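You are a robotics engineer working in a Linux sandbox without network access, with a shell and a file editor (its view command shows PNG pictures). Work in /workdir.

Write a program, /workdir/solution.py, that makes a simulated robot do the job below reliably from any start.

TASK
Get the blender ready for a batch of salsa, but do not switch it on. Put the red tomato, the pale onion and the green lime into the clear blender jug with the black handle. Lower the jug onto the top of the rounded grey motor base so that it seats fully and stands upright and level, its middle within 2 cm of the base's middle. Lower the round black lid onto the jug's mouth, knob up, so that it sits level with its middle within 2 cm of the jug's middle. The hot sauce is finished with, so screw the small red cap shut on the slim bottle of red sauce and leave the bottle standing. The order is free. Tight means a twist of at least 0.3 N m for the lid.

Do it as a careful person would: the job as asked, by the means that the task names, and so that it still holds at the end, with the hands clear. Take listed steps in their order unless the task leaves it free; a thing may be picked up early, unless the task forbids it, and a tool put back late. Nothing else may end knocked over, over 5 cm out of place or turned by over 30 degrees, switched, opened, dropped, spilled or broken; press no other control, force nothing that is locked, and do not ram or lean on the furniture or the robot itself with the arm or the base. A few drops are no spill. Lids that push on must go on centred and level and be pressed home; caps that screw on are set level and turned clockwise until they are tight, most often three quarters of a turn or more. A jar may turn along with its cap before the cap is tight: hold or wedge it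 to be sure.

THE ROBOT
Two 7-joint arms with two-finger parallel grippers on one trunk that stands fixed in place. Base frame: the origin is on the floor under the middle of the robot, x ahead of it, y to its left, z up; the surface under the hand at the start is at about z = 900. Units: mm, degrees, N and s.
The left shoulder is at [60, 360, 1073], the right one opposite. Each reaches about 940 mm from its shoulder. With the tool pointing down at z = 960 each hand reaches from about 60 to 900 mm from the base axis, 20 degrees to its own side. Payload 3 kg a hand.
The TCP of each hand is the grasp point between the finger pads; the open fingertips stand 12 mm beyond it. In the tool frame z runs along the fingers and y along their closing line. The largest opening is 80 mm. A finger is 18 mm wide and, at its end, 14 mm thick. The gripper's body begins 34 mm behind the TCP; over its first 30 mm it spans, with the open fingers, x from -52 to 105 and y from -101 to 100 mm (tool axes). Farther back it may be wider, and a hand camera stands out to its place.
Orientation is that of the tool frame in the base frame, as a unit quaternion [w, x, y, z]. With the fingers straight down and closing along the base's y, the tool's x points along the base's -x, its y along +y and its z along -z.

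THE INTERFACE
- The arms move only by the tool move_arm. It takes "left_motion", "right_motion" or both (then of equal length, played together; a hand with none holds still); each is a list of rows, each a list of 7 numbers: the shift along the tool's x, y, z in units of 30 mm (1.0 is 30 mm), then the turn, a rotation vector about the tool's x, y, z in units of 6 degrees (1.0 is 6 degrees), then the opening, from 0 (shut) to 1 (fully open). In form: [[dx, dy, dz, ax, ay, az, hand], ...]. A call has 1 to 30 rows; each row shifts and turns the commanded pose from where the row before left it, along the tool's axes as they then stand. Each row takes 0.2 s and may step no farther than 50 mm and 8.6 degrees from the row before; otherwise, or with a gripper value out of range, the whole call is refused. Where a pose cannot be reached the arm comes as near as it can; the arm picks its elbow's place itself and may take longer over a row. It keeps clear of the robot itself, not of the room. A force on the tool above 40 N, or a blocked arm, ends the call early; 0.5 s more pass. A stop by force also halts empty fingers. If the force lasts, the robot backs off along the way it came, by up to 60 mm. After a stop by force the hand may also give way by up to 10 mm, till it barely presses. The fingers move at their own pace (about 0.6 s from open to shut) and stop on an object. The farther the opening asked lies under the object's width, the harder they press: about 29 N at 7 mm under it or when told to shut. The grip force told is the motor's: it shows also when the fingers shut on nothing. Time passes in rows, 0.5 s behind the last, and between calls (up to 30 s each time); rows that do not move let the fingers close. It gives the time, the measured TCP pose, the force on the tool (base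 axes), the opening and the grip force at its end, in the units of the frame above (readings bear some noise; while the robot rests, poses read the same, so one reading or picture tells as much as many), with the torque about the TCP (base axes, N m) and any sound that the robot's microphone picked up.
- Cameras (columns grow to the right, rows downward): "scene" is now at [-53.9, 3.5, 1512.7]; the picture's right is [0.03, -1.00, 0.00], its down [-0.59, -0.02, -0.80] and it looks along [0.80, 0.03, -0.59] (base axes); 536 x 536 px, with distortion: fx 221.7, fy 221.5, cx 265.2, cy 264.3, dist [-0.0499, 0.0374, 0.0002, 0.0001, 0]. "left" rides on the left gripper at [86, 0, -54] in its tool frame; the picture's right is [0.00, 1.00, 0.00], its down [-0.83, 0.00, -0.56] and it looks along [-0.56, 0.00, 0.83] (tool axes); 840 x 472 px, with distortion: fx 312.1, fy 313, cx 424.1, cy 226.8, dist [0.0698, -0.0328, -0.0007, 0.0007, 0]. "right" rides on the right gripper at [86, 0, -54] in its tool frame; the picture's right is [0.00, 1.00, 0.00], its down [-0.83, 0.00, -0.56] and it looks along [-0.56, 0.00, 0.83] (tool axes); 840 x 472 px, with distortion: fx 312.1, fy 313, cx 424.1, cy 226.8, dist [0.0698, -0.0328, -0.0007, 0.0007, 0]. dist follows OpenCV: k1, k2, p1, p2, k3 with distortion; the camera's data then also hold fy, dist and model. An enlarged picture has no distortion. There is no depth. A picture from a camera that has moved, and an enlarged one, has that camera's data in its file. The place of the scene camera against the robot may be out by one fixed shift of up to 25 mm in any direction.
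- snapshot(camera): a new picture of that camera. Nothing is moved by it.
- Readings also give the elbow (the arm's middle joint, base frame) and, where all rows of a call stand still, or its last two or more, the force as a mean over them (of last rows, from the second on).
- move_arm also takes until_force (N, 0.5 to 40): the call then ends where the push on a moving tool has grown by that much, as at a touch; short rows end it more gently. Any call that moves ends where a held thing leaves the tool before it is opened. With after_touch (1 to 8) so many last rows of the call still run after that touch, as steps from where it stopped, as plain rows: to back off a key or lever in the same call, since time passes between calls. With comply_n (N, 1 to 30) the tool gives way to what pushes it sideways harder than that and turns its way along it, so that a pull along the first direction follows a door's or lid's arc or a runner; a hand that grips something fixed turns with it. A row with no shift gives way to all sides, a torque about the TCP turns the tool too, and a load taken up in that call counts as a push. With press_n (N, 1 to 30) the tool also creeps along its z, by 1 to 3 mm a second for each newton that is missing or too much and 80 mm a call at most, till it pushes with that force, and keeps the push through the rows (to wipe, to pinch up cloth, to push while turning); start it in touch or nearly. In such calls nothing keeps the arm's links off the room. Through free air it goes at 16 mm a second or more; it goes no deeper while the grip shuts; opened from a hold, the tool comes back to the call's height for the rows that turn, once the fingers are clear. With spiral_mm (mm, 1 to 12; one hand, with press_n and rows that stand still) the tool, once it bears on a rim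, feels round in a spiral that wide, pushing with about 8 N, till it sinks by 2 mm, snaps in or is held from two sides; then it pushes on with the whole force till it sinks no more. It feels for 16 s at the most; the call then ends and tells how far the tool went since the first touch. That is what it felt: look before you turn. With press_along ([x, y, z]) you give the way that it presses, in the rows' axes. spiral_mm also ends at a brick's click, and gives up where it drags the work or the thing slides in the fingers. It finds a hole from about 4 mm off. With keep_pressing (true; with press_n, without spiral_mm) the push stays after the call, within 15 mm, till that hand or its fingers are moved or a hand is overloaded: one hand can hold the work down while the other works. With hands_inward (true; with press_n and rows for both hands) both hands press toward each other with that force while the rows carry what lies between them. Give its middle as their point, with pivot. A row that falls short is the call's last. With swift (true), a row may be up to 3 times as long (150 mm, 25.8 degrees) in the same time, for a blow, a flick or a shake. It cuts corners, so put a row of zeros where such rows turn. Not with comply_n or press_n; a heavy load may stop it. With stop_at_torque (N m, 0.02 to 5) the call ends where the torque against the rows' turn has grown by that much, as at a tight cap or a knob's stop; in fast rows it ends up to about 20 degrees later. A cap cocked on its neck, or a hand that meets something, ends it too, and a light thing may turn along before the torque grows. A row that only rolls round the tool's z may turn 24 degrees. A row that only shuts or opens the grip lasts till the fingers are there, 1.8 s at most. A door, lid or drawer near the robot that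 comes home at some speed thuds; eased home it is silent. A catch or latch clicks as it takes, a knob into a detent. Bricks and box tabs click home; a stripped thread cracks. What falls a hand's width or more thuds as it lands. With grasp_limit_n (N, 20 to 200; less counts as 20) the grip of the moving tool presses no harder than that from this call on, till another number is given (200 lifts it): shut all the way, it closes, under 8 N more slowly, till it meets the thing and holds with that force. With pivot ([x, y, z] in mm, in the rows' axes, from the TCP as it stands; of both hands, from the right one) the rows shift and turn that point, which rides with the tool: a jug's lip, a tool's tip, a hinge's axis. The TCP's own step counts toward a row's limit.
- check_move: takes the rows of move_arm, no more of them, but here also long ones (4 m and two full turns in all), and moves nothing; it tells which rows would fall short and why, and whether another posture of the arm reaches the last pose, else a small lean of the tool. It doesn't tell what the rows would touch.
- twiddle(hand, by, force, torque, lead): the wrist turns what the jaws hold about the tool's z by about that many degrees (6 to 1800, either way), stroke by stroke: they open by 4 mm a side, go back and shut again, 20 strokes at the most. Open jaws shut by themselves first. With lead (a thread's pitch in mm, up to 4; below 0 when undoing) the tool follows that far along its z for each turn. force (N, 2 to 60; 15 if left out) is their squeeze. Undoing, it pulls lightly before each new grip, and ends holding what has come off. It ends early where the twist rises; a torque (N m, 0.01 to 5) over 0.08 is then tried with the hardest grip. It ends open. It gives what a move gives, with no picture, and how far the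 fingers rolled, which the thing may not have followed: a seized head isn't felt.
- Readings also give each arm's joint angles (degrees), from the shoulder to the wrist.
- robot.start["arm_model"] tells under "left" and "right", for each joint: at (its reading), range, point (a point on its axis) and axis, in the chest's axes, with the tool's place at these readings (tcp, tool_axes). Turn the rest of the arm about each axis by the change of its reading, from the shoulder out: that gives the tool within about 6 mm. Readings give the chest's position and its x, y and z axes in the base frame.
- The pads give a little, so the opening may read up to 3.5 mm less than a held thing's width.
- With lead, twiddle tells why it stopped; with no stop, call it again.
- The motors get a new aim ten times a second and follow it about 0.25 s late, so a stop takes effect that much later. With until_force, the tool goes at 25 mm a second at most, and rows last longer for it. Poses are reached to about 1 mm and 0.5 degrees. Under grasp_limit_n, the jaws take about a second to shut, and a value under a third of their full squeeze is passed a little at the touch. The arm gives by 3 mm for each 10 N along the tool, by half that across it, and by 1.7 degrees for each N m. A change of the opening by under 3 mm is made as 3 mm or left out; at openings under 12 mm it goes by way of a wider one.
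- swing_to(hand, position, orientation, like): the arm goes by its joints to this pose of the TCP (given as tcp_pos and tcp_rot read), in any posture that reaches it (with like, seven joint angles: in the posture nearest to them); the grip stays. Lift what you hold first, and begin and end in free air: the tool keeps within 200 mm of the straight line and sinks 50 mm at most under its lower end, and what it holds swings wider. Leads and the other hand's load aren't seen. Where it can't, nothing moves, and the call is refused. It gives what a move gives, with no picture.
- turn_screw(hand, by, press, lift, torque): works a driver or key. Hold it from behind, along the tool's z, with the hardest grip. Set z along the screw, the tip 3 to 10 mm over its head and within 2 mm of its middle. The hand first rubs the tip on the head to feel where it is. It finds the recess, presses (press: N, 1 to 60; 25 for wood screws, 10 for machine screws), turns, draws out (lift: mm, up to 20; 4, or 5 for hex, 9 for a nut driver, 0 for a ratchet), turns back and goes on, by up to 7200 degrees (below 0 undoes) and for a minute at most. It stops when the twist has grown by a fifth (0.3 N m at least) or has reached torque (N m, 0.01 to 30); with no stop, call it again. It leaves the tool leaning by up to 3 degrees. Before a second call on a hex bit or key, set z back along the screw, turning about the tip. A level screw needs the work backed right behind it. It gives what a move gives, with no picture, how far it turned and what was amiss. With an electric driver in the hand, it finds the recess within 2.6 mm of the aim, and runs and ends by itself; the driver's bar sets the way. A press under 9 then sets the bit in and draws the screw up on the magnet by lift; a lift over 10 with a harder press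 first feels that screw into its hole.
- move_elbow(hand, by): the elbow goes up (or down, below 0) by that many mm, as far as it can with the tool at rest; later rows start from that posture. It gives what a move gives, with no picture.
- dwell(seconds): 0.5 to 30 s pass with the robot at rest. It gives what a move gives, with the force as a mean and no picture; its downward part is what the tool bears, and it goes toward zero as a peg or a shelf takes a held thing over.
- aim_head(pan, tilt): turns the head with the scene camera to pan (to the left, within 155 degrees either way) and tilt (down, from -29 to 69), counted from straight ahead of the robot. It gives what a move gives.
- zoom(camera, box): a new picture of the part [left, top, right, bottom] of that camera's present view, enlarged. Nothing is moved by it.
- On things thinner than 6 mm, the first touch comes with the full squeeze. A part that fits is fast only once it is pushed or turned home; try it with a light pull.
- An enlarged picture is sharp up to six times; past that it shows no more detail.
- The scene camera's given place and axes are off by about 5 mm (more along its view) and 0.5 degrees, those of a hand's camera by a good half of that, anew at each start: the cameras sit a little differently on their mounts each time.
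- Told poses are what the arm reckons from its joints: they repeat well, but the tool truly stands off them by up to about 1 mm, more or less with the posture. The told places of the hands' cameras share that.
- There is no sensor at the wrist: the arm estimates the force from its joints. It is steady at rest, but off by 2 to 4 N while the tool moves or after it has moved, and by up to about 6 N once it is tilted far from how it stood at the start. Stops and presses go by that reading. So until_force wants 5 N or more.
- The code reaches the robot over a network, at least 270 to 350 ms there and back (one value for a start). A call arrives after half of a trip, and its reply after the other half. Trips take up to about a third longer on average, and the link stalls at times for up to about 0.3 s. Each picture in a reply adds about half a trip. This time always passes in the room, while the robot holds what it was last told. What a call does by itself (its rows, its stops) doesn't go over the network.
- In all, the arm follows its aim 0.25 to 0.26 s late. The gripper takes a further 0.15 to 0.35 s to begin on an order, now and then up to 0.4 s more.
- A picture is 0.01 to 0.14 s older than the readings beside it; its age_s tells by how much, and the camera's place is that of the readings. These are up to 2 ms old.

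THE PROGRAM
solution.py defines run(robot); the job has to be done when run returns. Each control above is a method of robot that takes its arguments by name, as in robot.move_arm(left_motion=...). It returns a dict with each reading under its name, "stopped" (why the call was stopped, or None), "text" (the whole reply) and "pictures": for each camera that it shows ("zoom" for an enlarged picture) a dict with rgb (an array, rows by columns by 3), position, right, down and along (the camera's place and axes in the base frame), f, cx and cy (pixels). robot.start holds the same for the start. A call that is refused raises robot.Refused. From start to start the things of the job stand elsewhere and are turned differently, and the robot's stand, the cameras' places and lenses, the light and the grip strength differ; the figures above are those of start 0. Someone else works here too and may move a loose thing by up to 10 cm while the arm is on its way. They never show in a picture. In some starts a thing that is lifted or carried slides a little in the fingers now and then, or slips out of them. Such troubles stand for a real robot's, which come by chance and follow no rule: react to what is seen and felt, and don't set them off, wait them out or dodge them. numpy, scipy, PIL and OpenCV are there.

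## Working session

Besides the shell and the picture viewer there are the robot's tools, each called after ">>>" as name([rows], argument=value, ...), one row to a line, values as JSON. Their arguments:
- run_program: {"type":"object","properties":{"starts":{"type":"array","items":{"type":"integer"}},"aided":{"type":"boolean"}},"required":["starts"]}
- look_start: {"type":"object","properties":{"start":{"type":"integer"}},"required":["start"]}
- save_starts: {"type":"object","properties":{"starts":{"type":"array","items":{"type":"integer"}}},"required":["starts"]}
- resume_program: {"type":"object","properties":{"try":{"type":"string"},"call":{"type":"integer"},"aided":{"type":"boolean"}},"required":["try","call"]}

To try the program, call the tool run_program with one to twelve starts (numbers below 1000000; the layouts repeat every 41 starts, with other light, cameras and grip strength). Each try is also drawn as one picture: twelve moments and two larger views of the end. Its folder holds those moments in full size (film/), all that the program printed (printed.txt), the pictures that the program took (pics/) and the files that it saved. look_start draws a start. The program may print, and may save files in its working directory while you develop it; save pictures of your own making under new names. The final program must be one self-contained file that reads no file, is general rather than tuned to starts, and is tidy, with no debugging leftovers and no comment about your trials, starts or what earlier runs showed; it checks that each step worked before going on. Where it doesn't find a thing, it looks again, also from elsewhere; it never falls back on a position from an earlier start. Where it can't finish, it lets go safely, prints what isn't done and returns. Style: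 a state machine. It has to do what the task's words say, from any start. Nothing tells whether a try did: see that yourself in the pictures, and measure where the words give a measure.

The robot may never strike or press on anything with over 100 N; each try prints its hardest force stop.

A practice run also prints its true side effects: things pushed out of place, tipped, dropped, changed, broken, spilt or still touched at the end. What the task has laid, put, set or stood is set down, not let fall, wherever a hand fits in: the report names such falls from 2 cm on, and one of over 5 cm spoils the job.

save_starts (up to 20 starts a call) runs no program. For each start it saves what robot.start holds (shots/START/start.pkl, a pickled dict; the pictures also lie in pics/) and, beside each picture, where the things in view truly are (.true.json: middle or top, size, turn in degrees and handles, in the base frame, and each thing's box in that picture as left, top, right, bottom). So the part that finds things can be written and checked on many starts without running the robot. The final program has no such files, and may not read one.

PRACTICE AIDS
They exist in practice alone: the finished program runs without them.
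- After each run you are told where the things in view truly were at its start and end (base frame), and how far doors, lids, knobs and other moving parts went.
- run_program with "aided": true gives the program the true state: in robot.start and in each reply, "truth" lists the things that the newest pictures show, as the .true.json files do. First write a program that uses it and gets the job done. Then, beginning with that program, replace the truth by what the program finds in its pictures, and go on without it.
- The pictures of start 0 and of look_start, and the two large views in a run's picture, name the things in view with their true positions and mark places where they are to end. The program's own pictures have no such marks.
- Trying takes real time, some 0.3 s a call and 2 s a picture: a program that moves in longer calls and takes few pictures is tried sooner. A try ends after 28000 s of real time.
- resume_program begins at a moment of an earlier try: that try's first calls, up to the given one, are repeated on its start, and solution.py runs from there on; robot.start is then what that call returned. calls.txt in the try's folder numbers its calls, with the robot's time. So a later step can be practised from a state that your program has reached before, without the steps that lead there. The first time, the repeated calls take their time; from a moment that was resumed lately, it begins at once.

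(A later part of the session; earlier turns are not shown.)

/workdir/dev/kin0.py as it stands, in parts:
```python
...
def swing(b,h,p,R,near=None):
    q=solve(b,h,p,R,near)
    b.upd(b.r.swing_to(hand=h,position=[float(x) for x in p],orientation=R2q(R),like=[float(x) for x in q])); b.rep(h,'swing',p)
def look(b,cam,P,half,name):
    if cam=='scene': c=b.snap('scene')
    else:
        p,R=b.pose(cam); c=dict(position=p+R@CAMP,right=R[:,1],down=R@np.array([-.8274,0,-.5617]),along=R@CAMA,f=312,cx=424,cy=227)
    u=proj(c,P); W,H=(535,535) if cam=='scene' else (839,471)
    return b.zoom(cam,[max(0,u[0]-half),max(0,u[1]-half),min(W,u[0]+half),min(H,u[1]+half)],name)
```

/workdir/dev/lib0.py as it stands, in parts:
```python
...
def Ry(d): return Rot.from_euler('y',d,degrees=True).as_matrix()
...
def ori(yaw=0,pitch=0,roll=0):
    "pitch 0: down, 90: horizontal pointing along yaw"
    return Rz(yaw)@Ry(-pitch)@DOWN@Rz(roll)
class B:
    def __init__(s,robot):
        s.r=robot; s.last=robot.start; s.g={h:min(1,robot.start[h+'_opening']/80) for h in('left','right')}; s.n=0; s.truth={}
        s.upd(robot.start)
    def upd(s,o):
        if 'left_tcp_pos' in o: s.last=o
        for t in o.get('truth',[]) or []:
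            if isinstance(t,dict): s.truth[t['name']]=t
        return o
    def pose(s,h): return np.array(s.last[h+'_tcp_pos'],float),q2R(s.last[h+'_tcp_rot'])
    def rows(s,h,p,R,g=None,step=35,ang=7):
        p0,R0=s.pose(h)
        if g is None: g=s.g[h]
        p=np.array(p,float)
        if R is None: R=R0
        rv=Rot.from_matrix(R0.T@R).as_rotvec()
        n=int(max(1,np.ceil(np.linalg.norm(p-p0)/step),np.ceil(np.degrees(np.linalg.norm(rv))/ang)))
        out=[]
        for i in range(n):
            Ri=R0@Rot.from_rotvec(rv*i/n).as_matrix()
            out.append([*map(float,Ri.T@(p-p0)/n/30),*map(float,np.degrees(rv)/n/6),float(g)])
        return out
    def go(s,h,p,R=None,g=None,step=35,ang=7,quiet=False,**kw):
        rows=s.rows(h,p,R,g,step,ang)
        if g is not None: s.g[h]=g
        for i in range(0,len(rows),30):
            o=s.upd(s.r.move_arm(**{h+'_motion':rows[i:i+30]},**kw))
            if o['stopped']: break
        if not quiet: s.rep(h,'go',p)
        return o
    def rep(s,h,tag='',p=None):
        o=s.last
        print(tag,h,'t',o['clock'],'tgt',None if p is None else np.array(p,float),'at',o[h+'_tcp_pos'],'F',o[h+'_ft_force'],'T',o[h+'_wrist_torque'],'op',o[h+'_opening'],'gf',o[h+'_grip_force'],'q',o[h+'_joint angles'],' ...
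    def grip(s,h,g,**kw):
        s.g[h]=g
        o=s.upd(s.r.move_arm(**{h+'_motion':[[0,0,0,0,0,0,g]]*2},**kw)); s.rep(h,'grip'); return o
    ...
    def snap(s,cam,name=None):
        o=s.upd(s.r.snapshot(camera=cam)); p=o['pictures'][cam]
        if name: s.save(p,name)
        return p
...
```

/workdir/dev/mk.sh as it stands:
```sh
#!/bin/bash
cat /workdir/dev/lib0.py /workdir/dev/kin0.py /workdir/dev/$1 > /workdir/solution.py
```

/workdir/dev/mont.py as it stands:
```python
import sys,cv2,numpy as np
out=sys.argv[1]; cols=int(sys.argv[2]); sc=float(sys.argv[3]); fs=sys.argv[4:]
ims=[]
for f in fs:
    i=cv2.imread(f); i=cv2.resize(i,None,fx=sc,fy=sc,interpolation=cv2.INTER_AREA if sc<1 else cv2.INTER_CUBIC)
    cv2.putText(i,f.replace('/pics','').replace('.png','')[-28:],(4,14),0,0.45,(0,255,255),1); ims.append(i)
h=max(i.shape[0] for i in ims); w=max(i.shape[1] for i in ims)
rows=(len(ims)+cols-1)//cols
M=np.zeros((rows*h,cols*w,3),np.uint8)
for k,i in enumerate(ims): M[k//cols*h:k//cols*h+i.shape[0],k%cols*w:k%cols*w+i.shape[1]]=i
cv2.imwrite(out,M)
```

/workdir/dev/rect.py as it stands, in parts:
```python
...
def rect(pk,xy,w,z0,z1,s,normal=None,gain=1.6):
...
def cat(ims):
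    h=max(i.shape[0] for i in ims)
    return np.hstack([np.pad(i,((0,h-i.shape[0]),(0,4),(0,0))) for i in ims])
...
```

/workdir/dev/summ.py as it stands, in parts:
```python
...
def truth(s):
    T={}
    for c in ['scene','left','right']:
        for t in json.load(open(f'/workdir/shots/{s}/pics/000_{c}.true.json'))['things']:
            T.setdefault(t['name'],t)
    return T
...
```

```bash
cd /workdir; cat runs/005_start0/printed.txt | head -12; python3 dev/mont.py v/a.png 2 1 runs/005_start0/{h0,h1,h2,h3,h1z,h1zz,h3z,room_r2}.png
```

```text
go right t 2.1 tgt [ 450. -330. 1250.] at [450.2, -330.0, 1250.3] F [0.5, -1.6, 1.8] T [0.0, -0.06, 0.18] op 79.9 gf 0.0 q [3.5, -29.4, 0.6, 121.5, 0.4, 88.0, 4.0] stop None []
ik [ 23.4 -25.5   0.1 122.8  56.1  66.5 -82.8] 0.0 elbow [   3.7  384.  1393.9]
swing left t 5.9 tgt [ 450.   50. 1320.] at [449.9, 49.5, 1320.1] F [-2.5, -2.3, 0.7] T [-0.01, 0.17, 0.07] op 79.9 gf 0.1 q [24.9, -25.5, -0.9, 122.9, 55.6, 65.7, -82.6] stop None []
go right t 10.4 tgt [ 450. -330. 1250.] at [450.4, -330.4, 1249.9] F [-0.1, 0.0, 1.4] T [-0.11, -0.22, 0.07] op 79.9 gf 0.1 q [-15.0, -30.5, 14.3, 121.3, 7.0, 88.6, 87.2] stop None []
grip right t 13.4 tgt None at [450.4, -330.1, 1249.8] F [0.0, 0.2, 1.2] T [-0.1, -0.18, 0.08] op 16.3 gf 0.0 q [-15.0, -30.5, 14.3, 121.3, 7.0, 88.6, 87.0] stop None []
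grip right t 16.0 tgt None at [450.4, -330.1, 1249.8] F [-0.1, 0.2, 1.2] T [-0.1, -0.18, 0.08] op 79.5 gf 0.0 q [-15.0, -30.5, 14.3, 121.3, 7.0, 88.6, 87.0] stop None []
go right t 19.4 tgt [ 450. -330. 1250.] at [450.4, -329.6, 1250.2] F [-1.0, -0.2, 0.5] T [-0.05, -0.28, -0.01] op 79.5 gf 0.0 q [3.5, -29.4, 0.7, 121.5, 0.4, 88.0, 4.2] stop None []
go right t 22.9 tgt [ 450. -330. 1250.] at [450.0, -330.0, 1249.7] F [0.0, -0.6, 0.8] T [-0.21, 0.03, 0.02] op 79.5 gf 0.1 q [21.8, -30.5, -12.9, 121.6, -6.3, 88.2, -79.6] stop None []
go right t 26.8 tgt [ 450. -330. 1250.] at [450.0, -329.5, 1250.4] F [0.3, -0.9, 0.1] T [0.02, -0.26, -0.02] op 79.5 gf 0.0 q [41.0, -34.1, -25.9, 121.2, -14.7, 90.0, -160.7] stop None []
go right t 31.8 tgt [ 450. -330. 1250.] at [450.3, -330.1, 1250.1] F [-0.9, -1.3, 1.0] T [-0.14, -0.33, 0.08] op 79.5 gf 0.1 q [20.9, -30.2, -12.2, 121.3, -5.9, 88.5, -79.3] stop None []
go right t 35.2 tgt [ 450. -330. 1250.] at [450.2, -329.8, 1249.9] F [-0.6, 0.4, 1.0] T [-0.05, -0.28, 0.26] op 79.5 gf 0.1 q [2.2, -29.6, 1.6, 121.8, 0.9, 87.6, 3.5] stop None []
go right t 37.4 tgt [ 450. -450. 1300.] at [449.2, -450.4, 1301.1] F [0.8, -2.1, 1.2] T [-0.1, -0.06, 0.44] op 79.5 gf 0.1 q [0.8, -52.8, -12.4, 145.6, -3.4, 42.1, -9.3] stop None []
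```

View /workdir/v/a.png

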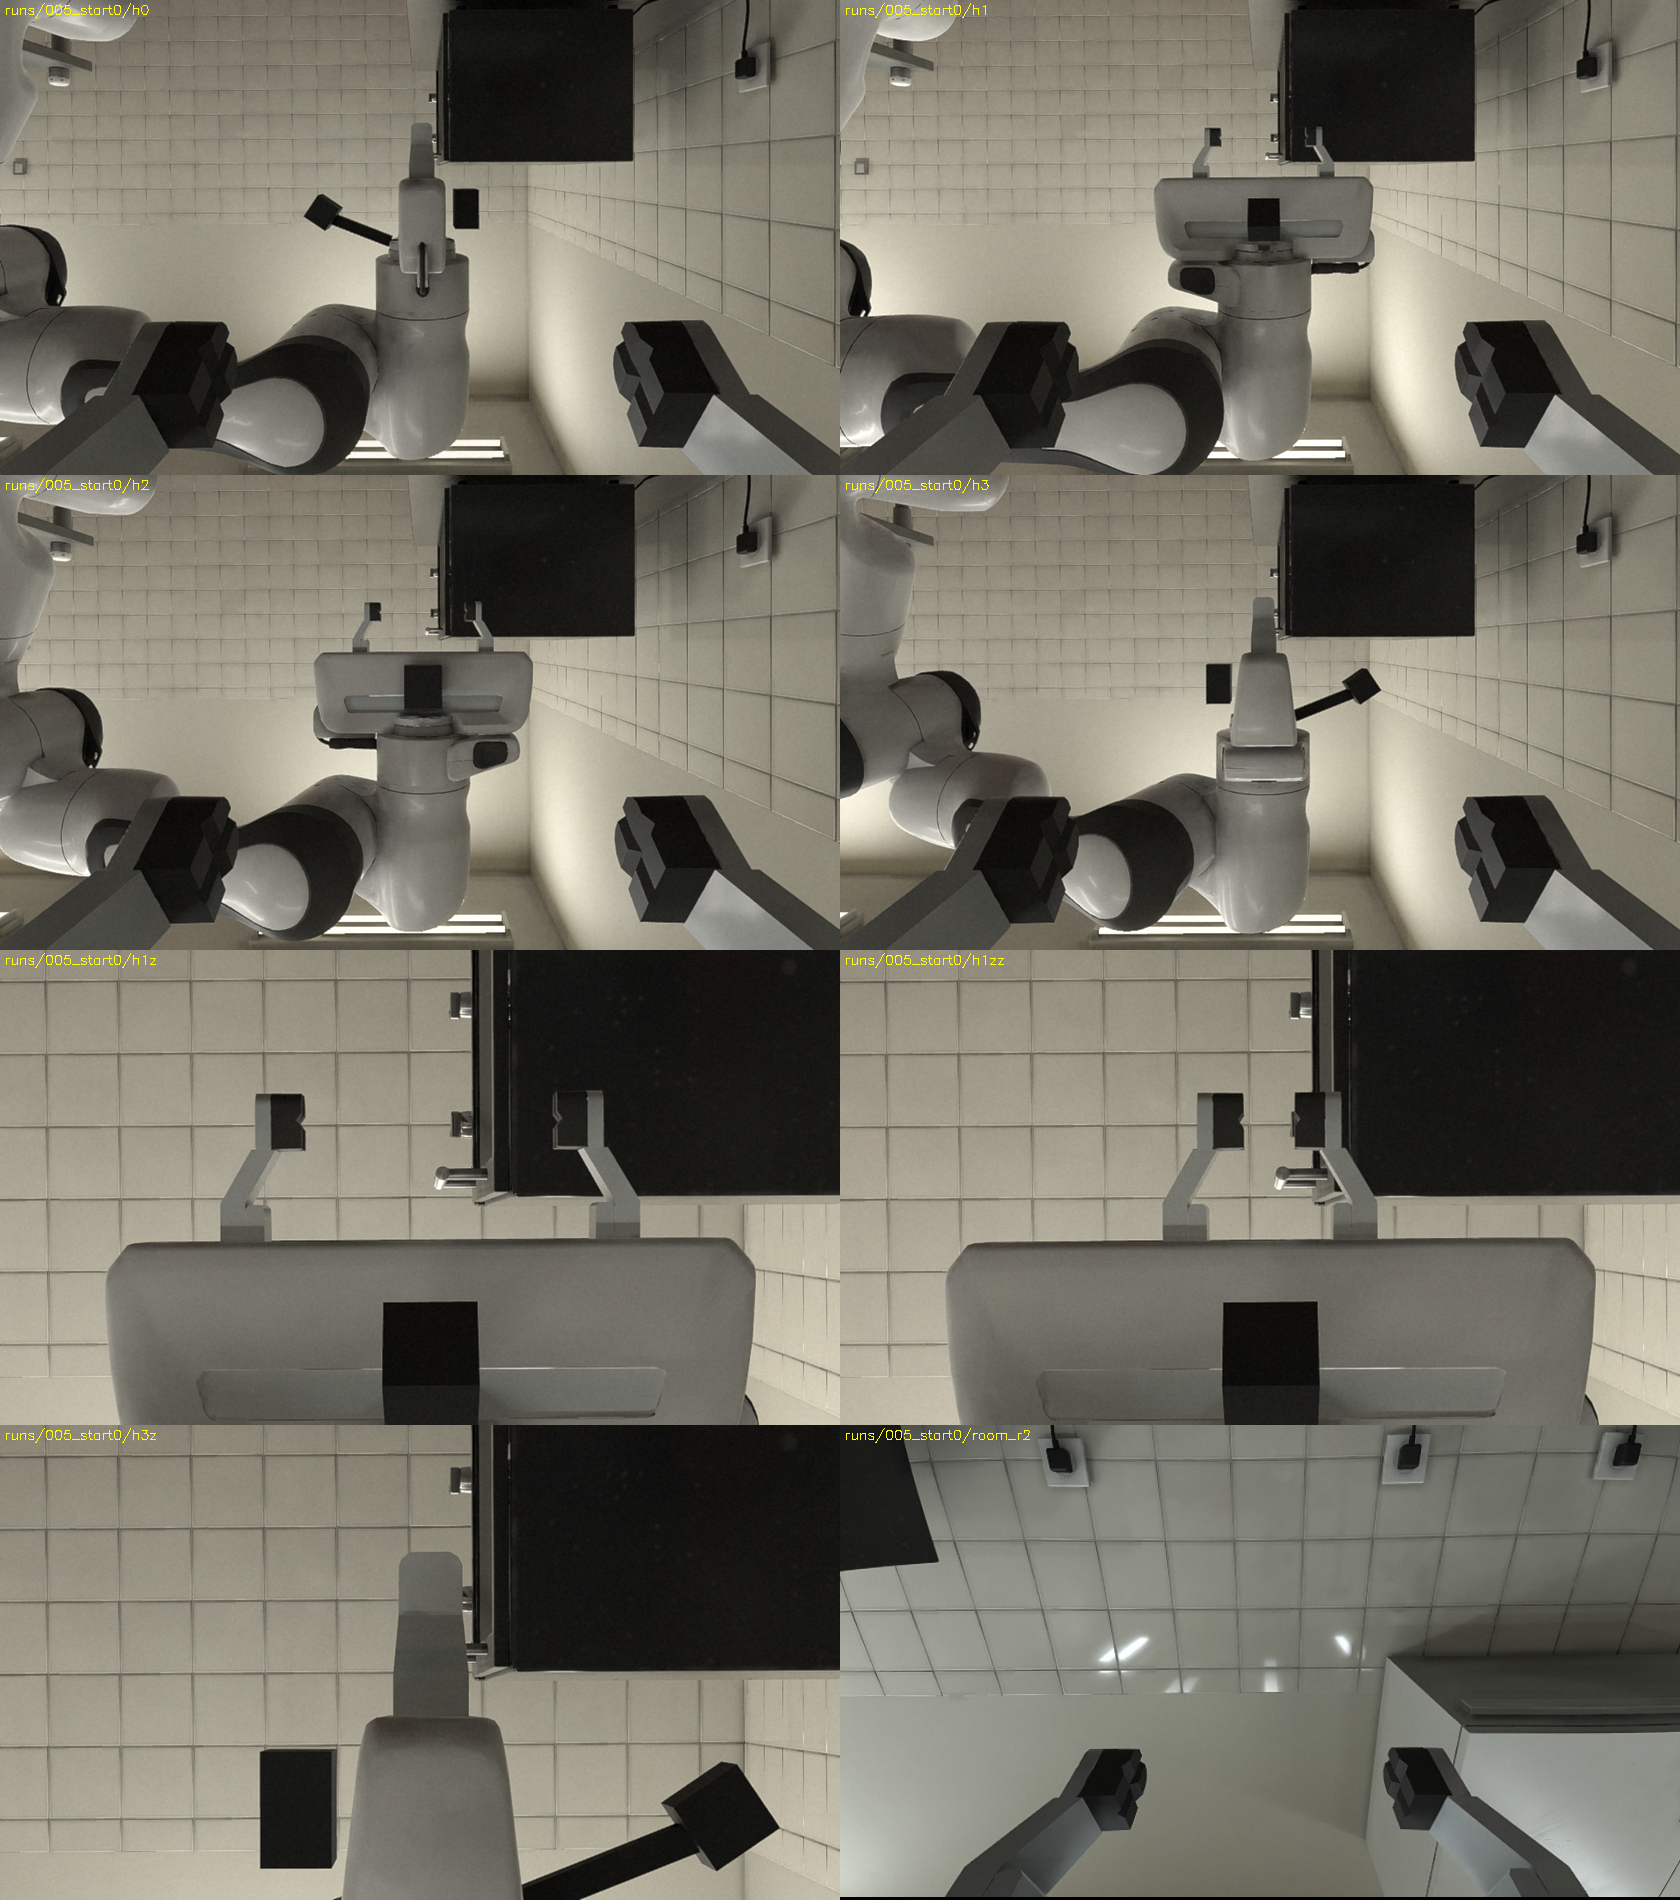

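```bash
cd /workdir; cat > dev/r2.py <<'E'
import sys; sys.path.insert(0,'/workdir/dev')
from rect import *
D='runs/005_start0/'
cv2.imwrite('v/a.png',cat([rect(D+'h0.pkl',(450,-330),170,1220,1540,2.7,normal=(0,-1),gain=1.3),rect(D+'h1.pkl',(450,-330),170,1220,1540,2.7,normal=(0,-1),gain=1.3)]))
cv2.imwrite('v/b.png',cat([rect(D+'h1z.pkl',(450,-330),70,1230,1310,7,normal=(0,-1),gain=1.3),rect(D+'h3z.pkl',(450,-330),70,1230,1330,7,normal=(0,-1),gain=1.3)]))
E
python3 dev/r2.py
```

```text
runs/005_start0/h0.pkl [ 449.7  142.8 1277.6]
runs/005_start0/h1.pkl [ 449.6  142.9 1277.6]
runs/005_start0/h1z.pkl [ 449.6  142.9 1277.6]
runs/005_start0/h3z.pkl [ 449.6  143.1 1277.6]
```

View /workdir/v/a.png

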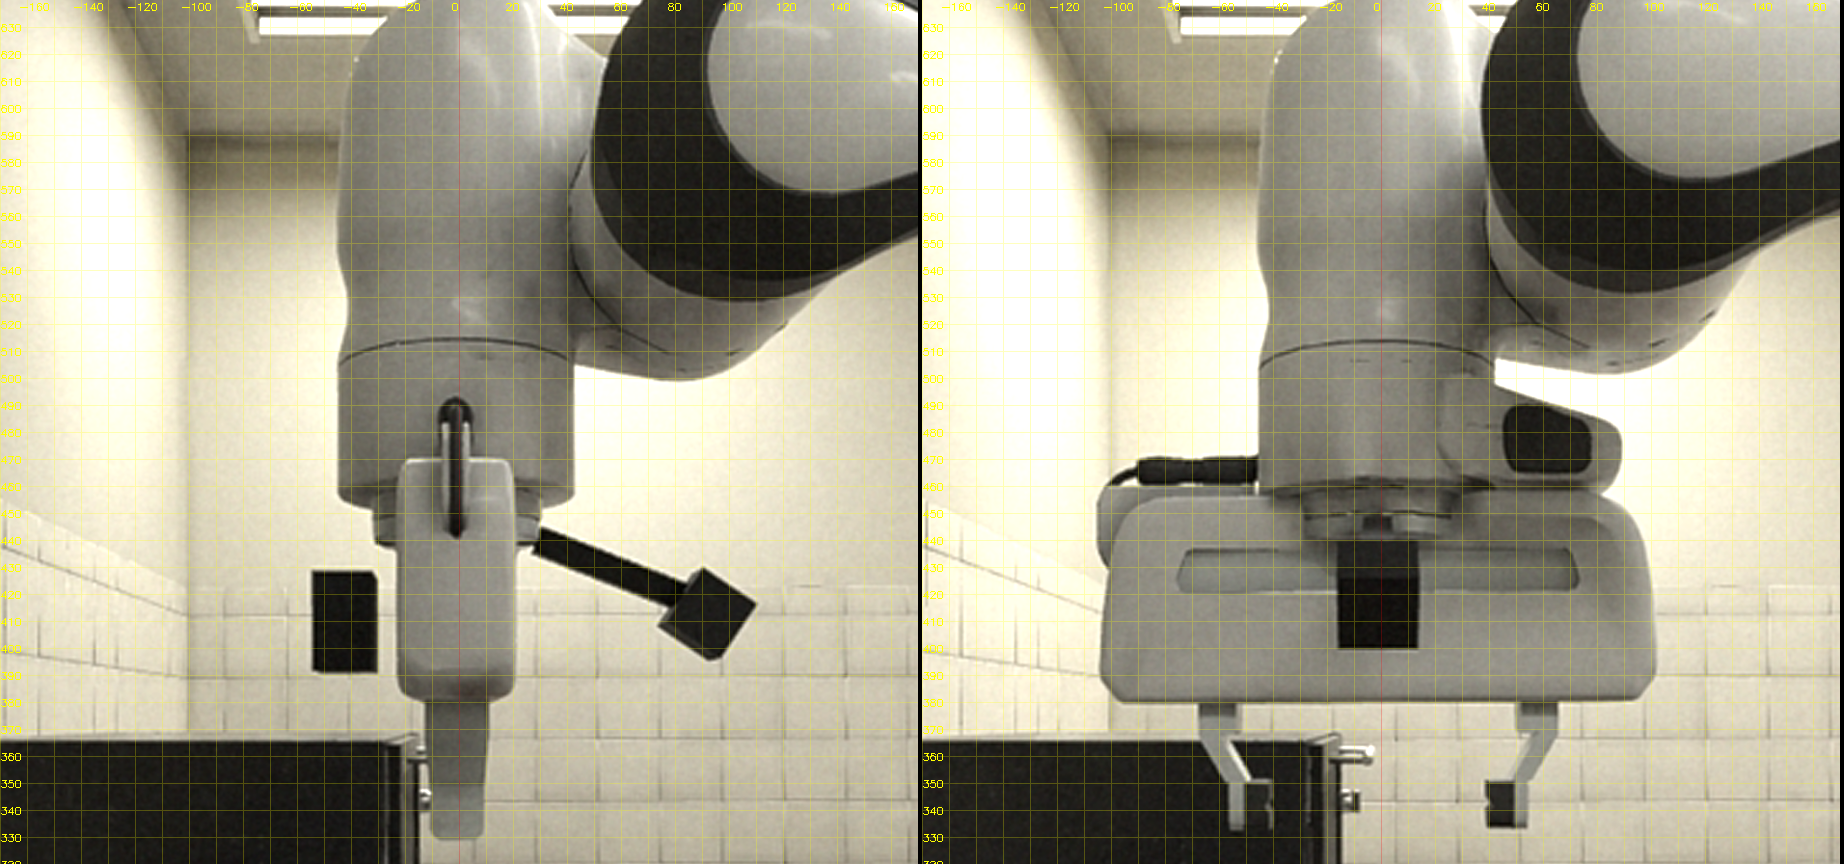

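```bash
cd /workdir; cat > dev/e3.py <<'E'
def tj(b,name=None,what='blender jug'):
    b.truth={}
    b.snap('scene',name); print('   truth',b.truth.get(what))
def dw(b,h):
    b.upd(b.r.dwell(seconds=1)); b.rep(h,'dwell')
def run(robot):
    b=B(robot)
    # rim pinch, left hand, near rim, closing along x
    R=ori(0,0,-90)
    b.go('left',[595,177,1200],R,g=0.5)
    b.go('left',[595,177,1085],R,g=0.5)
    b.grip('left',0); dw(b,'left'); tj(b)
    b.go('left',[595,177,1125],R,step=8); dw(b,'left'); tj(b); look(b,'scene',[663,177,1020],50,'rim')
    b.go('left',[595,177,1085],R,step=8); b.grip('left',0.5); tj(b)
    b.go('left',[595,177,1250],R)
    b.go('left',[400,250,1400],ori(0,0))
    # top grasp on the handle
    R=ori(0,0,-90)
    print(R)
    P=np.array([663,177-94,1079.])
    swing(b,'left',P+[0,0,150],R)
    b.go('left',P,R,g=0.6,step=15)
    b.grip('left',0); dw(b,'left'); tj(b)
    b.go('left',P+[0,0,30],R,step=8); dw(b,'left'); tj(b); look(b,'scene',[663,177,1020],50,'top')
    b.go('left',P,R,step=8); b.grip('left',0.6); tj(b)
    b.go('left',P+[0,0,200],R)
E
dev/mk.sh e3.py
```

```text
(no output)
```

>>> run_program(starts=[0], aided=true)

```text
start 0: the program ran to its end; ended at 47 s after 29 calls; force stops 0; side effects: none; picture: runs/006_start0/film.png
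truly, at the start (base frame, mm): tomato middle [522.0, -209.0, 925.0], turned 128.0 degrees; blender jug middle [663.0, 152.0, 1003.0], turned -90.0 degrees; onion middle [499.0, 9.0, 939.0], turned -109.0 degrees; lime middle [491.0, -109.0, 923.0], turned -28.0 degrees; blender middle [706.0, -102.0, 975.0], turned -101.0 degrees; blender lid middle [495.0, 204.0, 919.0], turned 97.0 degrees; hot sauce bottle middle [815.0, -246.0, 991.0], turned 56.0 degrees; microwave time dial middle [483.0, 362.0, 1057.0], turned to 0.0 degrees (shut 0.0, open 330.0)
truly, at the end (base frame, mm): tomato middle [522.0, -209.0, 925.0], turned 128.0 degrees; blender jug middle [663.0, 152.0, 1003.0], turned -90.0 degrees; onion middle [499.0, 9.0, 939.0], turned -109.0 degrees; lime middle [491.0, -109.0, 923.0], turned -28.0 degrees; blender middle [706.0, -102.0, 975.0], turned -101.0 degrees; blender lid middle [495.0, 204.0, 919.0], turned 97.0 degrees; hot sauce bottle middle [815.0, -246.0, 991.0], turned 56.0 degrees; blender drive middle [706.0, -102.0, 1046.0], turned to -0.0 degrees (shut 0.0, open 180.0); blender speed dial middle [615.0, -85.0, 985.0], turned to 0.0 degrees (shut 0.0, open 120.0); microwave time dial middle [483.0, 362.0, 1057.0], turned to 0.0 degrees (shut 0.0, open 330.0); microwave start button middle [492.0, 340.0, 949.0], slid to -0.0 (shut 0.0, open 2.0)
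truly, parts that move: microwave time dial turns from 0 (shut) to 330 (open) degrees: 0 at the start, 0 to 0 on the way, 0 at the end; microwave start button slides from 0 (shut) to 2 (open) mm: -0 at the start, -0 to -0 on the way, -0 at the end; blender drive turns from 0 (shut) to 180 (open) degrees: -0 at the start, -0 to -0 on the way, -0 at the end; blender speed dial turns from 0 (shut) to 120 (open) degrees: 0 at the start, 0 to 0 on the way, 0 at the end; microwave stop button slides from 0 (shut) to 2 (open) mm: -0 at the start, -0 to -0 on the way, -0 at the end; microwave door turns from 0 (shut) to 100 (open) degrees: 0 at the start, 0 to 0 on the way, 0 at the end
 0.2, 89.1, 108.9] stop None []
go left t 24.8 tgt [ 400.  250. 1400.] at [400.2, 249.6, 1400.7] F [-0.8, -1.6, 0.2] T [0.14, -0.16, -0.43] op 40.0 gf 0.1 q [21.0, -25.3, -1.9, 94.5, -0.8, 110.7, 19.2] stop None []
[[-0. -1.  0.]
 [-1.  0.  0.]
 [ 0.  0. -1.]]
ik [ 63.8  34.7 -63.5  63.4  31.   98.1  99.9] 0.0 elbow [ 219.   203.7 1311.9]
swing left t 27.9 tgt [ 663.   83. 1229.] at [663.2, 83.2, 1228.8] F [-0.4, -0.2, 0.9] T [-0.22, -0.05, -0.12] op 40.0 gf 0.0 q [64.0, 35.2, -64.4, 63.3, 31.9, 98.4, 99.7] stop None []
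go left t 30.7 tgt [ 663.   83. 1079.] at [663.4, 83.1, 1079.0] F [-2.1, -1.4, 1.5] T [0.13, 0.07, -0.17] op 47.7 gf 0.0 q [73.7, 36.0, -64.4, 88.5, 32.7, 76.3, 95.8] stop None []
grip left t 32.3 tgt None at [663.5, 83.2, 1078.7] F [-3.1, -0.2, 1.7] T [0.07, -0.01, -0.16] op 17.8 gf 28.7 q [73.8, 35.9, -64.4, 88.8, 32.8, 76.0, 95.9] stop None []
dwell left t 34.1 tgt None at [663.5, 83.2, 1078.7] F [-2.9, -0.3, 1.8] T [0.05, -0.01, -0.16] op 17.8 gf 28.9 q [73.8, 35.9, -64.4, 88.8, 32.8, 76.0, 95.8] stop None []
   truth {'name': 'blender jug', 'centre': [663.0, 153.0, 1003.0], 'size': [190.0, 136.0, 205.0], 'yaw': -90.0, 'tilt': 0, 'foot_top_z': [900.0, 1105.0], 'handles': [[663.0, 70.0, 1027.0]]}
go left t 36.2 tgt [ 663.   83. 1109.] at [662.9, 83.6, 1110.3] F [-1.9, -0.6, -4.6] T [-0.11, 0.04, -0.31] op 17.8 gf 29.0 q [72.4, 34.7, -64.3, 84.6, 31.5, 80.7, 96.3] stop None []
dwell left t 38.0 tgt None at [662.9, 83.5, 1110.3] F [-1.9, -1.0, -3.4] T [-0.12, 0.1, -0.31] op 17.8 gf 29.1 q [72.4, 34.7, -64.4, 84.6, 31.4, 80.7, 96.3] stop None []
   truth {'name': 'blender jug', 'centre': [663.0, 132.0, 1017.0], 'size': [190.0, 136.0, 205.0], 'yaw': -90.0, 'tilt': 15, 'foot_top_z': [893.0, 1141.0], 'handles': [[663.0, 58.0, 1062.0]]}
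go left t 41.2 tgt [ 663.   83. 1079.] at [663.5, 83.2, 1080.1] F [-0.8, -1.5, 0.7] T [0.08, -0.03, -0.1] op 17.8 gf 28.9 q [73.5, 36.6, -64.6, 87.6, 32.7, 77.4, 96.0] stop None []
grip left t 43.6 tgt None at [663.5, 83.2, 1080.5] F [-1.0, -0.6, 1.2] T [-0.09, 0.0, -0.17] op 47.7 gf 0.0 q [73.4, 36.7, -64.6, 87.4, 32.6, 77.6, 96.0] stop None []
   truth {'name': 'blender jug', 'centre': [663.0, 152.0, 1003.0], 'size': [190.0, 136.0, 205.0], 'yaw': -90.0, 'tilt': 0, 'foot_top_z': [900.0, 1105.0], 'handles': [[663.0, 69.0, 1027.0]]}
go left t 46.5 tgt [ 663.   83. 1279.] at [661.1, 86.0, 1277.0] F [-1.0, -1.4, 0.8] T [0.11, -0.22, -0.19] op 47.7 gf 0.0 q [55.5, 35.7, -59.6, 50.5, 32.8, 106.3, 101.9] stop None []
```

```bash
cd /workdir; head -14 runs/006_start0/printed.txt | cut -c1-230; python3 dev/mont.py v/a.png 2 1 runs/006_start0/{rim,top}.png
```

```text
go left t 3.4 tgt [ 595.  177. 1200.] at [594.5, 177.3, 1200.4] F [0.3, -0.7, 2.6] T [-0.19, 0.02, -0.2] op 40.0 gf 0.0 q [14.6, 0.4, 4.3, 99.0, -0.1, 80.6, 109.1] stop None []
go left t 5.0 tgt [ 595.  177. 1085.] at [595.3, 177.0, 1085.3] F [-1.1, 0.2, 0.7] T [-0.12, -0.14, -0.1] op 40.0 gf 0.0 q [14.5, 2.5, 4.5, 113.4, -0.3, 64.1, 109.3] stop None []
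grip left t 6.7 tgt None at [595.7, 176.9, 1085.7] F [-0.9, 0.2, 1.2] T [-0.07, -0.63, -0.09] op 3.3 gf 29.4 q [14.6, 2.0, 4.5, 114.1, -0.6, 63.0, 109.2] stop None []
dwell left t 8.5 tgt None at [595.7, 176.9, 1085.7] F [-0.8, 0.2, 1.3] T [-0.08, -0.63, -0.12] op 3.3 gf 29.0 q [14.6, 2.0, 4.5, 114.1, -0.6, 63.0, 109.2] stop None []
   truth {'name': 'blender jug', 'centre': [661.0, 152.0, 1003.0], 'size': [190.0, 136.0, 205.0], 'yaw': -90.0, 'tilt': 0, 'foot_top_z': [900.0, 1106.0], 'handles': [[661.0, 69.0, 1027.0]]}
go left t 10.8 tgt [ 595.  177. 1125.] at [594.7, 176.6, 1124.0] F [-2.2, -0.9, -7.8] T [0.1, 0.23, -0.21] op 3.0 gf 29.1 q [14.4, 1.7, 4.5, 108.3, 0.2, 71.1, 108.6] stop None []
dwell left t 12.6 tgt None at [595.1, 176.7, 1123.6] F [-2.1, -1.5, -7.4] T [0.27, 0.28, -0.21] op 3.0 gf 28.9 q [14.4, 1.6, 4.4, 108.6, 0.4, 70.6, 108.5] stop None []
   truth {'name': 'blender jug', 'centre': [654.0, 152.0, 1037.0], 'size': [190.0, 136.0, 205.0], 'yaw': -90.0, 'tilt': 4, 'foot_top_z': [929.0, 1145.0], 'handles': [[656.0, 69.0, 1062.0]]}
go left t 15.8 tgt [ 595.  177. 1085.] at [595.2, 176.8, 1089.1] F [-0.3, -0.7, 2.8] T [0.14, 0.02, -0.1] op 3.0 gf 29.0 q [14.5, 1.9, 4.6, 113.7, -0.6, 63.6, 109.1] stop None []
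grip left t 19.1 tgt None at [595.1, 177.1, 1089.0] F [0.7, -0.1, 1.2] T [-0.05, 0.14, -0.15] op 40.0 gf 0.0 q [14.5, 1.8, 4.6, 113.9, -0.7, 63.4, 109.1] stop None []
   truth {'name': 'blender jug', 'centre': [655.0, 152.0, 1003.0], 'size': [190.0, 136.0, 205.0], 'yaw': -91.0, 'tilt': 0, 'foot_top_z': [900.0, 1105.0], 'handles': [[654.0, 69.0, 1027.0]]}
go left t 21.4 tgt [ 595.  177. 1250.] at [598.0, 177.7, 1246.5] F [-0.7, -0.7, -0.2] T [-0.01, 0.01, -0.13] op 40.0 gf 0.0 q [14.1, 2.6, 4.6, 89.2, 0.2, 89.1, 108.9] stop None []
go left t 24.8 tgt [ 400.  250. 1400.] at [400.2, 249.6, 1400.7] F [-0.8, -1.6, 0.2] T [0.14, -0.16, -0.43] op 40.0 gf 0.1 q [21.0, -25.3, -1.9, 94.5, -0.8, 110.7, 19.2] stop None []
[[-0. -1.  0.]
```

View /workdir/v/a.png

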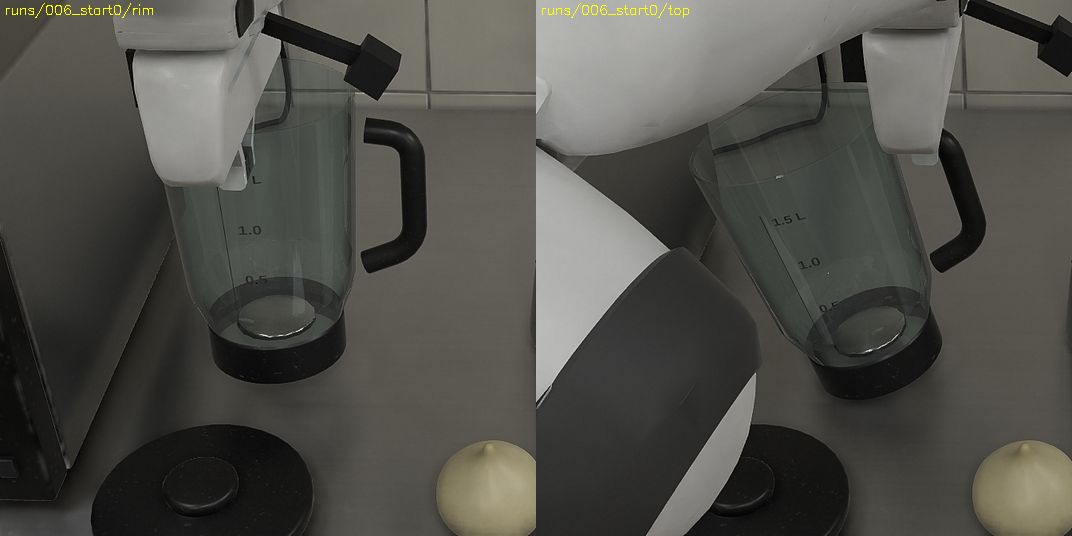

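```bash
cd /workdir; python3 - <<'E'
s=open('dev/lib0.py').read()
s=s.replace("        s.upd(robot.start)\n","        s.upd(robot.start); s.cmd={h:s.pose(h) for h in('left','right')}\n")
s=s.replace("        p0,R0=s.pose(h)\n        if g is None","        p0,R0=s.cmd[h]\n        if g is None")
s=s.replace("            if o['stopped']: break\n","            if o['stopped']: break\n        s.cmd[h]=s.pose(h) if (o['stopped'] or 'press_n' in kw or 'comply_n' in kw) else (np.array(p,float),s.cmd[h][1] if R is None else R)\n")
s=s.replace("'at',o[h+'_tcp_pos'],","'at',o[h+'_tcp_pos'],'dR',np.degrees(Rot.from_matrix(s.pose(h)[1]@s.cmd[h][1].T).as_rotvec()),")
s=s.replace("[l for l in o['text'].split('\\n') if 'sound' in l.lower() or 'heard' in l.lower()])","[l for l in o['text'].split('\\n') if not l.startswith(('left','right','clock','chest','head'))])")
open('dev/lib0.py','w').write(s)
s=open('dev/kin0.py').read()
s=s.replace("like=[float(x) for x in q])); b.rep","like=[float(x) for x in q])); b.cmd[h]=(np.array(p,float),R); b.rep")
s+='''
def tj(b,what='blender jug',name=None,cam='scene'):
    b.truth={}
    b.snap(cam,name)
    for w in what.split(','):
        t=b.truth.get(w); print('   truth',w,t and [t.get(k) for k in('centre','yaw','tilt','foot_top_z')])
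def dw(b,h):
    b.upd(b.r.dwell(seconds=1)); b.rep(h,'dwell')
'''
open('dev/kin0.py','w').write(s)
E
cat > dev/e4.py <<'E'
def run(robot):
    b=B(robot); A=np.array
    b.go('right',[350,-350,1400],ori(0,0))
    R=ori(0,0,-90)
    b.go('left',[657,294,1200],R,g=0.5)
    b.go('left',[657,294,1080],R,g=0.5)
    b.grip('left',0); dw(b,'left'); tj(b)
    b.go('left',[657,294,1120],R,step=8); dw(b,'left'); tj(b)
    R2=Ry(-4)@R
    b.go('left',[657,294,1260],R2,step=20); dw(b,'left'); tj(b,name='held',cam='left');tj(b)
    b.go('left',[473,72+10,1260],R2,step=20); dw(b,'left'); tj(b,name='held2',cam='left');tj(b)
    look(b,'scene',[540,72,1150],60,'over')
    b.go('left',[473,72+10,1220],R2,step=4,until_force=12); dw(b,'left'); tj(b)
    b.grip('left',0.5); tj(b,'blender jug,blender')
    b.go('left',[473,82,1300],R); tj(b,'blender jug,blender')
    look(b,'scene',[540,72,1150],60,'seated')
    # onion
    R=ori(0,0)
    b.go('left',[340,180,1300],R,g=1)
    b.go('left',[340,180,1020],R,g=1)
    b.go('left',[340,180,945],R,g=1,step=10)
    b.grip('left',0); tj(b,'onion')
    b.go('left',[340,180,1320],R); tj(b,'onion',cam='left',name='onion')
    b.go('left',[540,80,1320],R)
    b.go('left',[540,80,1230],R,step=10,until_force=8)
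    b.grip('left',1);tj(b,'onion,blender jug')
    b.go('left',[540,80,1320],R)
    b.go('left',[325,-25,1320],R)
    b.go('left',[325,-25,925],R)
    b.grip('left',0); tj(b,'tomato')
    b.go('left',[325,-25,1320],R); tj(b,'tomato',cam='left',name='tomato')
    b.go('left',[540,80,1320],R)
    b.go('left',[540,80,1230],R,step=10,until_force=8)
    b.grip('left',1);tj(b,'tomato,onion,blender jug')
    b.go('left',[540,80,1320],R)
    b.go('left',[505,268,1320],R)
    b.go('left',[505,268,980],R)
    b.go('left',[505,268,925],R,step=4,until_force=8)
    p=b.pose('left')[0]
    b.go('left',p+[0,0,1.5],R)
    b.grip('left',0); tj(b,'blender lid')
    b.go('left',[505,268,1330],R); dw(b,'left'); tj(b,'blender lid',cam='left',name='lid')
    b.go('left',[540,80,1330],R)
    look(b,'scene',[540,72,1250],50,'lidover')
    b.go('left',[540,80,1260],R,step=4,until_force=12); tj(b,'blender lid,blender jug')
    b.grip('left',1)
    b.go('left',[540,80,1380],R); tj(b,'blender lid,blender jug')
    look(b,'scene',[540,72,1150],60,'end')
E
dev/mk.sh e4.py
```

```text
(no output)
```

>>> run_program(starts=[24], aided=true)

```text
start 24: the program ran to its end; ended at 119 s after 70 calls; force stops 0; side effects: tomato broken; blender lid was dropped, not set down; blender jug was let fall 4 cm into its place; picture: runs/007_start24/film.png
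truly, at the start (base frame, mm): tomato middle [325.0, -25.0, 925.0], turned 106.0 degrees; blender jug middle [724.0, 269.0, 1003.0], turned -90.0 degrees; onion middle [340.0, 180.0, 939.0], turned -90.0 degrees; lime middle [309.0, -122.0, 923.0], turned -134.0 degrees; blender middle [540.0, 72.0, 975.0], turned -77.0 degrees; blender lid middle [505.0, 268.0, 919.0], turned -177.0 degrees; hot sauce bottle middle [402.0, -126.0, 991.0], turned 53.0 degrees; blender drive middle [540.0, 72.0, 1046.0], turned to -0.0 degrees (shut 0.0, open 180.0); blender speed dial middle [450.0, 51.0, 985.0], turned to 0.0 degrees (shut 0.0, open 120.0); microwave time dial middle [333.0, 512.0, 1057.0], turned to 0.0 degrees (shut 0.0, open 330.0); lid middle [600.0, -100.0, 909.0], turned -90.0 degrees
truly, at the end (base frame, mm): tomato middle [538.0, 78.0, 1075.0], turned 106.0 degrees; blender jug middle [699.0, 271.0, 1003.0], turned -142.0 degrees; onion middle [339.0, 181.0, 939.0], turned -90.0 degrees; lime middle [309.0, -122.0, 923.0], turned -134.0 degrees; blender middle [540.0, 72.0, 975.0], turned -77.0 degrees; blender lid middle [563.0, 172.0, 972.0], turned 169.0 degrees; hot sauce bottle middle [402.0, -126.0, 991.0], turned 53.0 degrees; blender drive middle [540.0, 72.0, 1046.0], turned to -0.0 degrees (shut 0.0, open 180.0); blender speed dial middle [450.0, 51.0, 985.0], turned to 0.0 degrees (shut 0.0, open 120.0)
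truly, parts that move: blender drive turns from 0 (shut) to 180 (open) degrees: -0 at the start, -0 to -0 on the way, -0 at the end; blender speed dial turns from 0 (shut) to 120 (open) degrees: 0 at the start, 0 to 0 on the way, 0 at the end; microwave time dial turns from 0 (shut) to 330 (open) degrees: 0 at the start, 0 to 0 on the way, 0 at the end; microwave start button slides from 0 (shut) to 2 (open) mm: -0 at the start, -0 to -0 on the way, -0 at the end; microwave stop button slides from 0 (shut) to 2 (open) mm: -0 at the start, -0 to -0 on the way, -0 at the end; right steel cupboard sliding door slides from 0 (shut) to 440 (open) mm: 0 at the start, 0 to 0 on the way, 0 at the end
op stopped in row 13 (left hand): the force on the tool changed by as much as was asked; the commanded pose now lies on the row's line, as far along as the tool got ['stops so far: 1', "stopped in row 13 (left hand): the force on the tool changed by as much as was asked; the commanded pose now lies on the row's line, as far along as the tool got"]
go left t 97.2 tgt [505.2 268.3 938.3] at [505.1, 268.2, 937.9] dR [ 0.  -0.1  0.1] F [0.3, -0.5, -1.6] T [0.09, -0.07, 0.19] op 79.5 gf 0.0 q [2.8, -3.7, 8.9, 145.1, 0.9, 38.5, 11.1] stop None ['stops so far: 1']
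grip left t 99.5 tgt None at [505.1, 268.3, 937.9] dR [ 0.  -0.1  0.1] F [0.3, -0.6, -1.6] T [0.14, -0.1, 0.09] op 51.2 gf 36.6 q [2.8, -3.7, 8.9, 145.1, 0.9, 38.5, 11.1] stop None ['stops so far: 1']
   truth blender lid [[505.0, 269.0, 919.0], -177.0, 0, [900.0, 939.0]]
go left t 103.4 tgt [ 505.  268. 1330.] at [505.0, 268.1, 1329.3] dR [0.  0.  0.1] F [-0.3, -0.9, -2.6] T [0.27, -0.19, 0.09] op 51.2 gf 37.3 q [2.8, -15.1, 7.2, 96.7, 1.8, 98.3, 10.1] stop None ['stops so far: 1']
dwell left t 105.2 tgt None at [505.5, 268.0, 1329.4] dR [ 0.  -0.1  0.1] F [0.0, -0.8, -2.1] T [0.14, -0.08, 0.07] op 51.2 gf 37.0 q [2.8, -15.0, 7.2, 96.6, 1.9, 98.2, 10.1] stop None ['stops so far: 1']
   truth blender lid [[505.0, 269.0, 1311.0], -177.0, 0, [1291.0, 1331.0]]
go left t 107.9 tgt [ 540.   80. 1330.] at [539.8, 79.8, 1329.7] dR [ 0.  -0.1  0.1] F [-0.9, 0.6, -2.2] T [0.05, -0.13, 0.04] op 51.2 gf 36.9 q [12.0, 4.7, 19.8, 74.5, -1.7, 101.0, 31.5] stop None ['stops so far: 1']
go left t 113.4 tgt [ 540.   80. 1260.] at [540.3, 79.6, 1258.3] dR [ 0.  -0.1  0.1] F [0.9, -0.8, -0.8] T [-0.03, 0.02, 0.22] op 51.2 gf 36.7 q [11.2, 0.0, 19.0, 90.9, 0.0, 89.0, 30.4] stop None ['stops so far: 1']
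   truth blender lid [[540.0, 81.0, 1240.0], -177.0, 0, [1221.0, 1260.0]]
   truth blender jug [[699.0, 271.0, 1003.0], -142.0, 0, [900.0, 1105.0]]
grip left t 115.6 tgt None at [540.3, 79.5, 1258.5] dR [ 0.  -0.1  0.1] F [0.5, -0.7, -0.1] T [0.03, -0.04, 0.21] op 80.0 gf 0.1 q [11.2, 0.0, 19.1, 90.9, 0.0, 89.1, 30.4] stop None ['heard: thud, thud', 'stops so far: 1']
go left t 117.4 tgt [ 540.   80. 1380.] at [540.3, 79.8, 1378.1] dR [ 0.  -0.1  0.1] F [0.4, 0.1, -1.3] T [0.03, 0.02, 0.11] op 80.0 gf 0.1 q [14.1, 11.3, 20.4, 57.8, -4.3, 111.4, 32.7] stop None ['stops so far: 1']
   truth blender lid [[563.0, 172.0, 972.0], 169.0, 83, [874.0, 1071.0]]
   truth blender jug [[699.0, 271.0, 1003.0], -142.0, 0, [900.0, 1105.0]]
```

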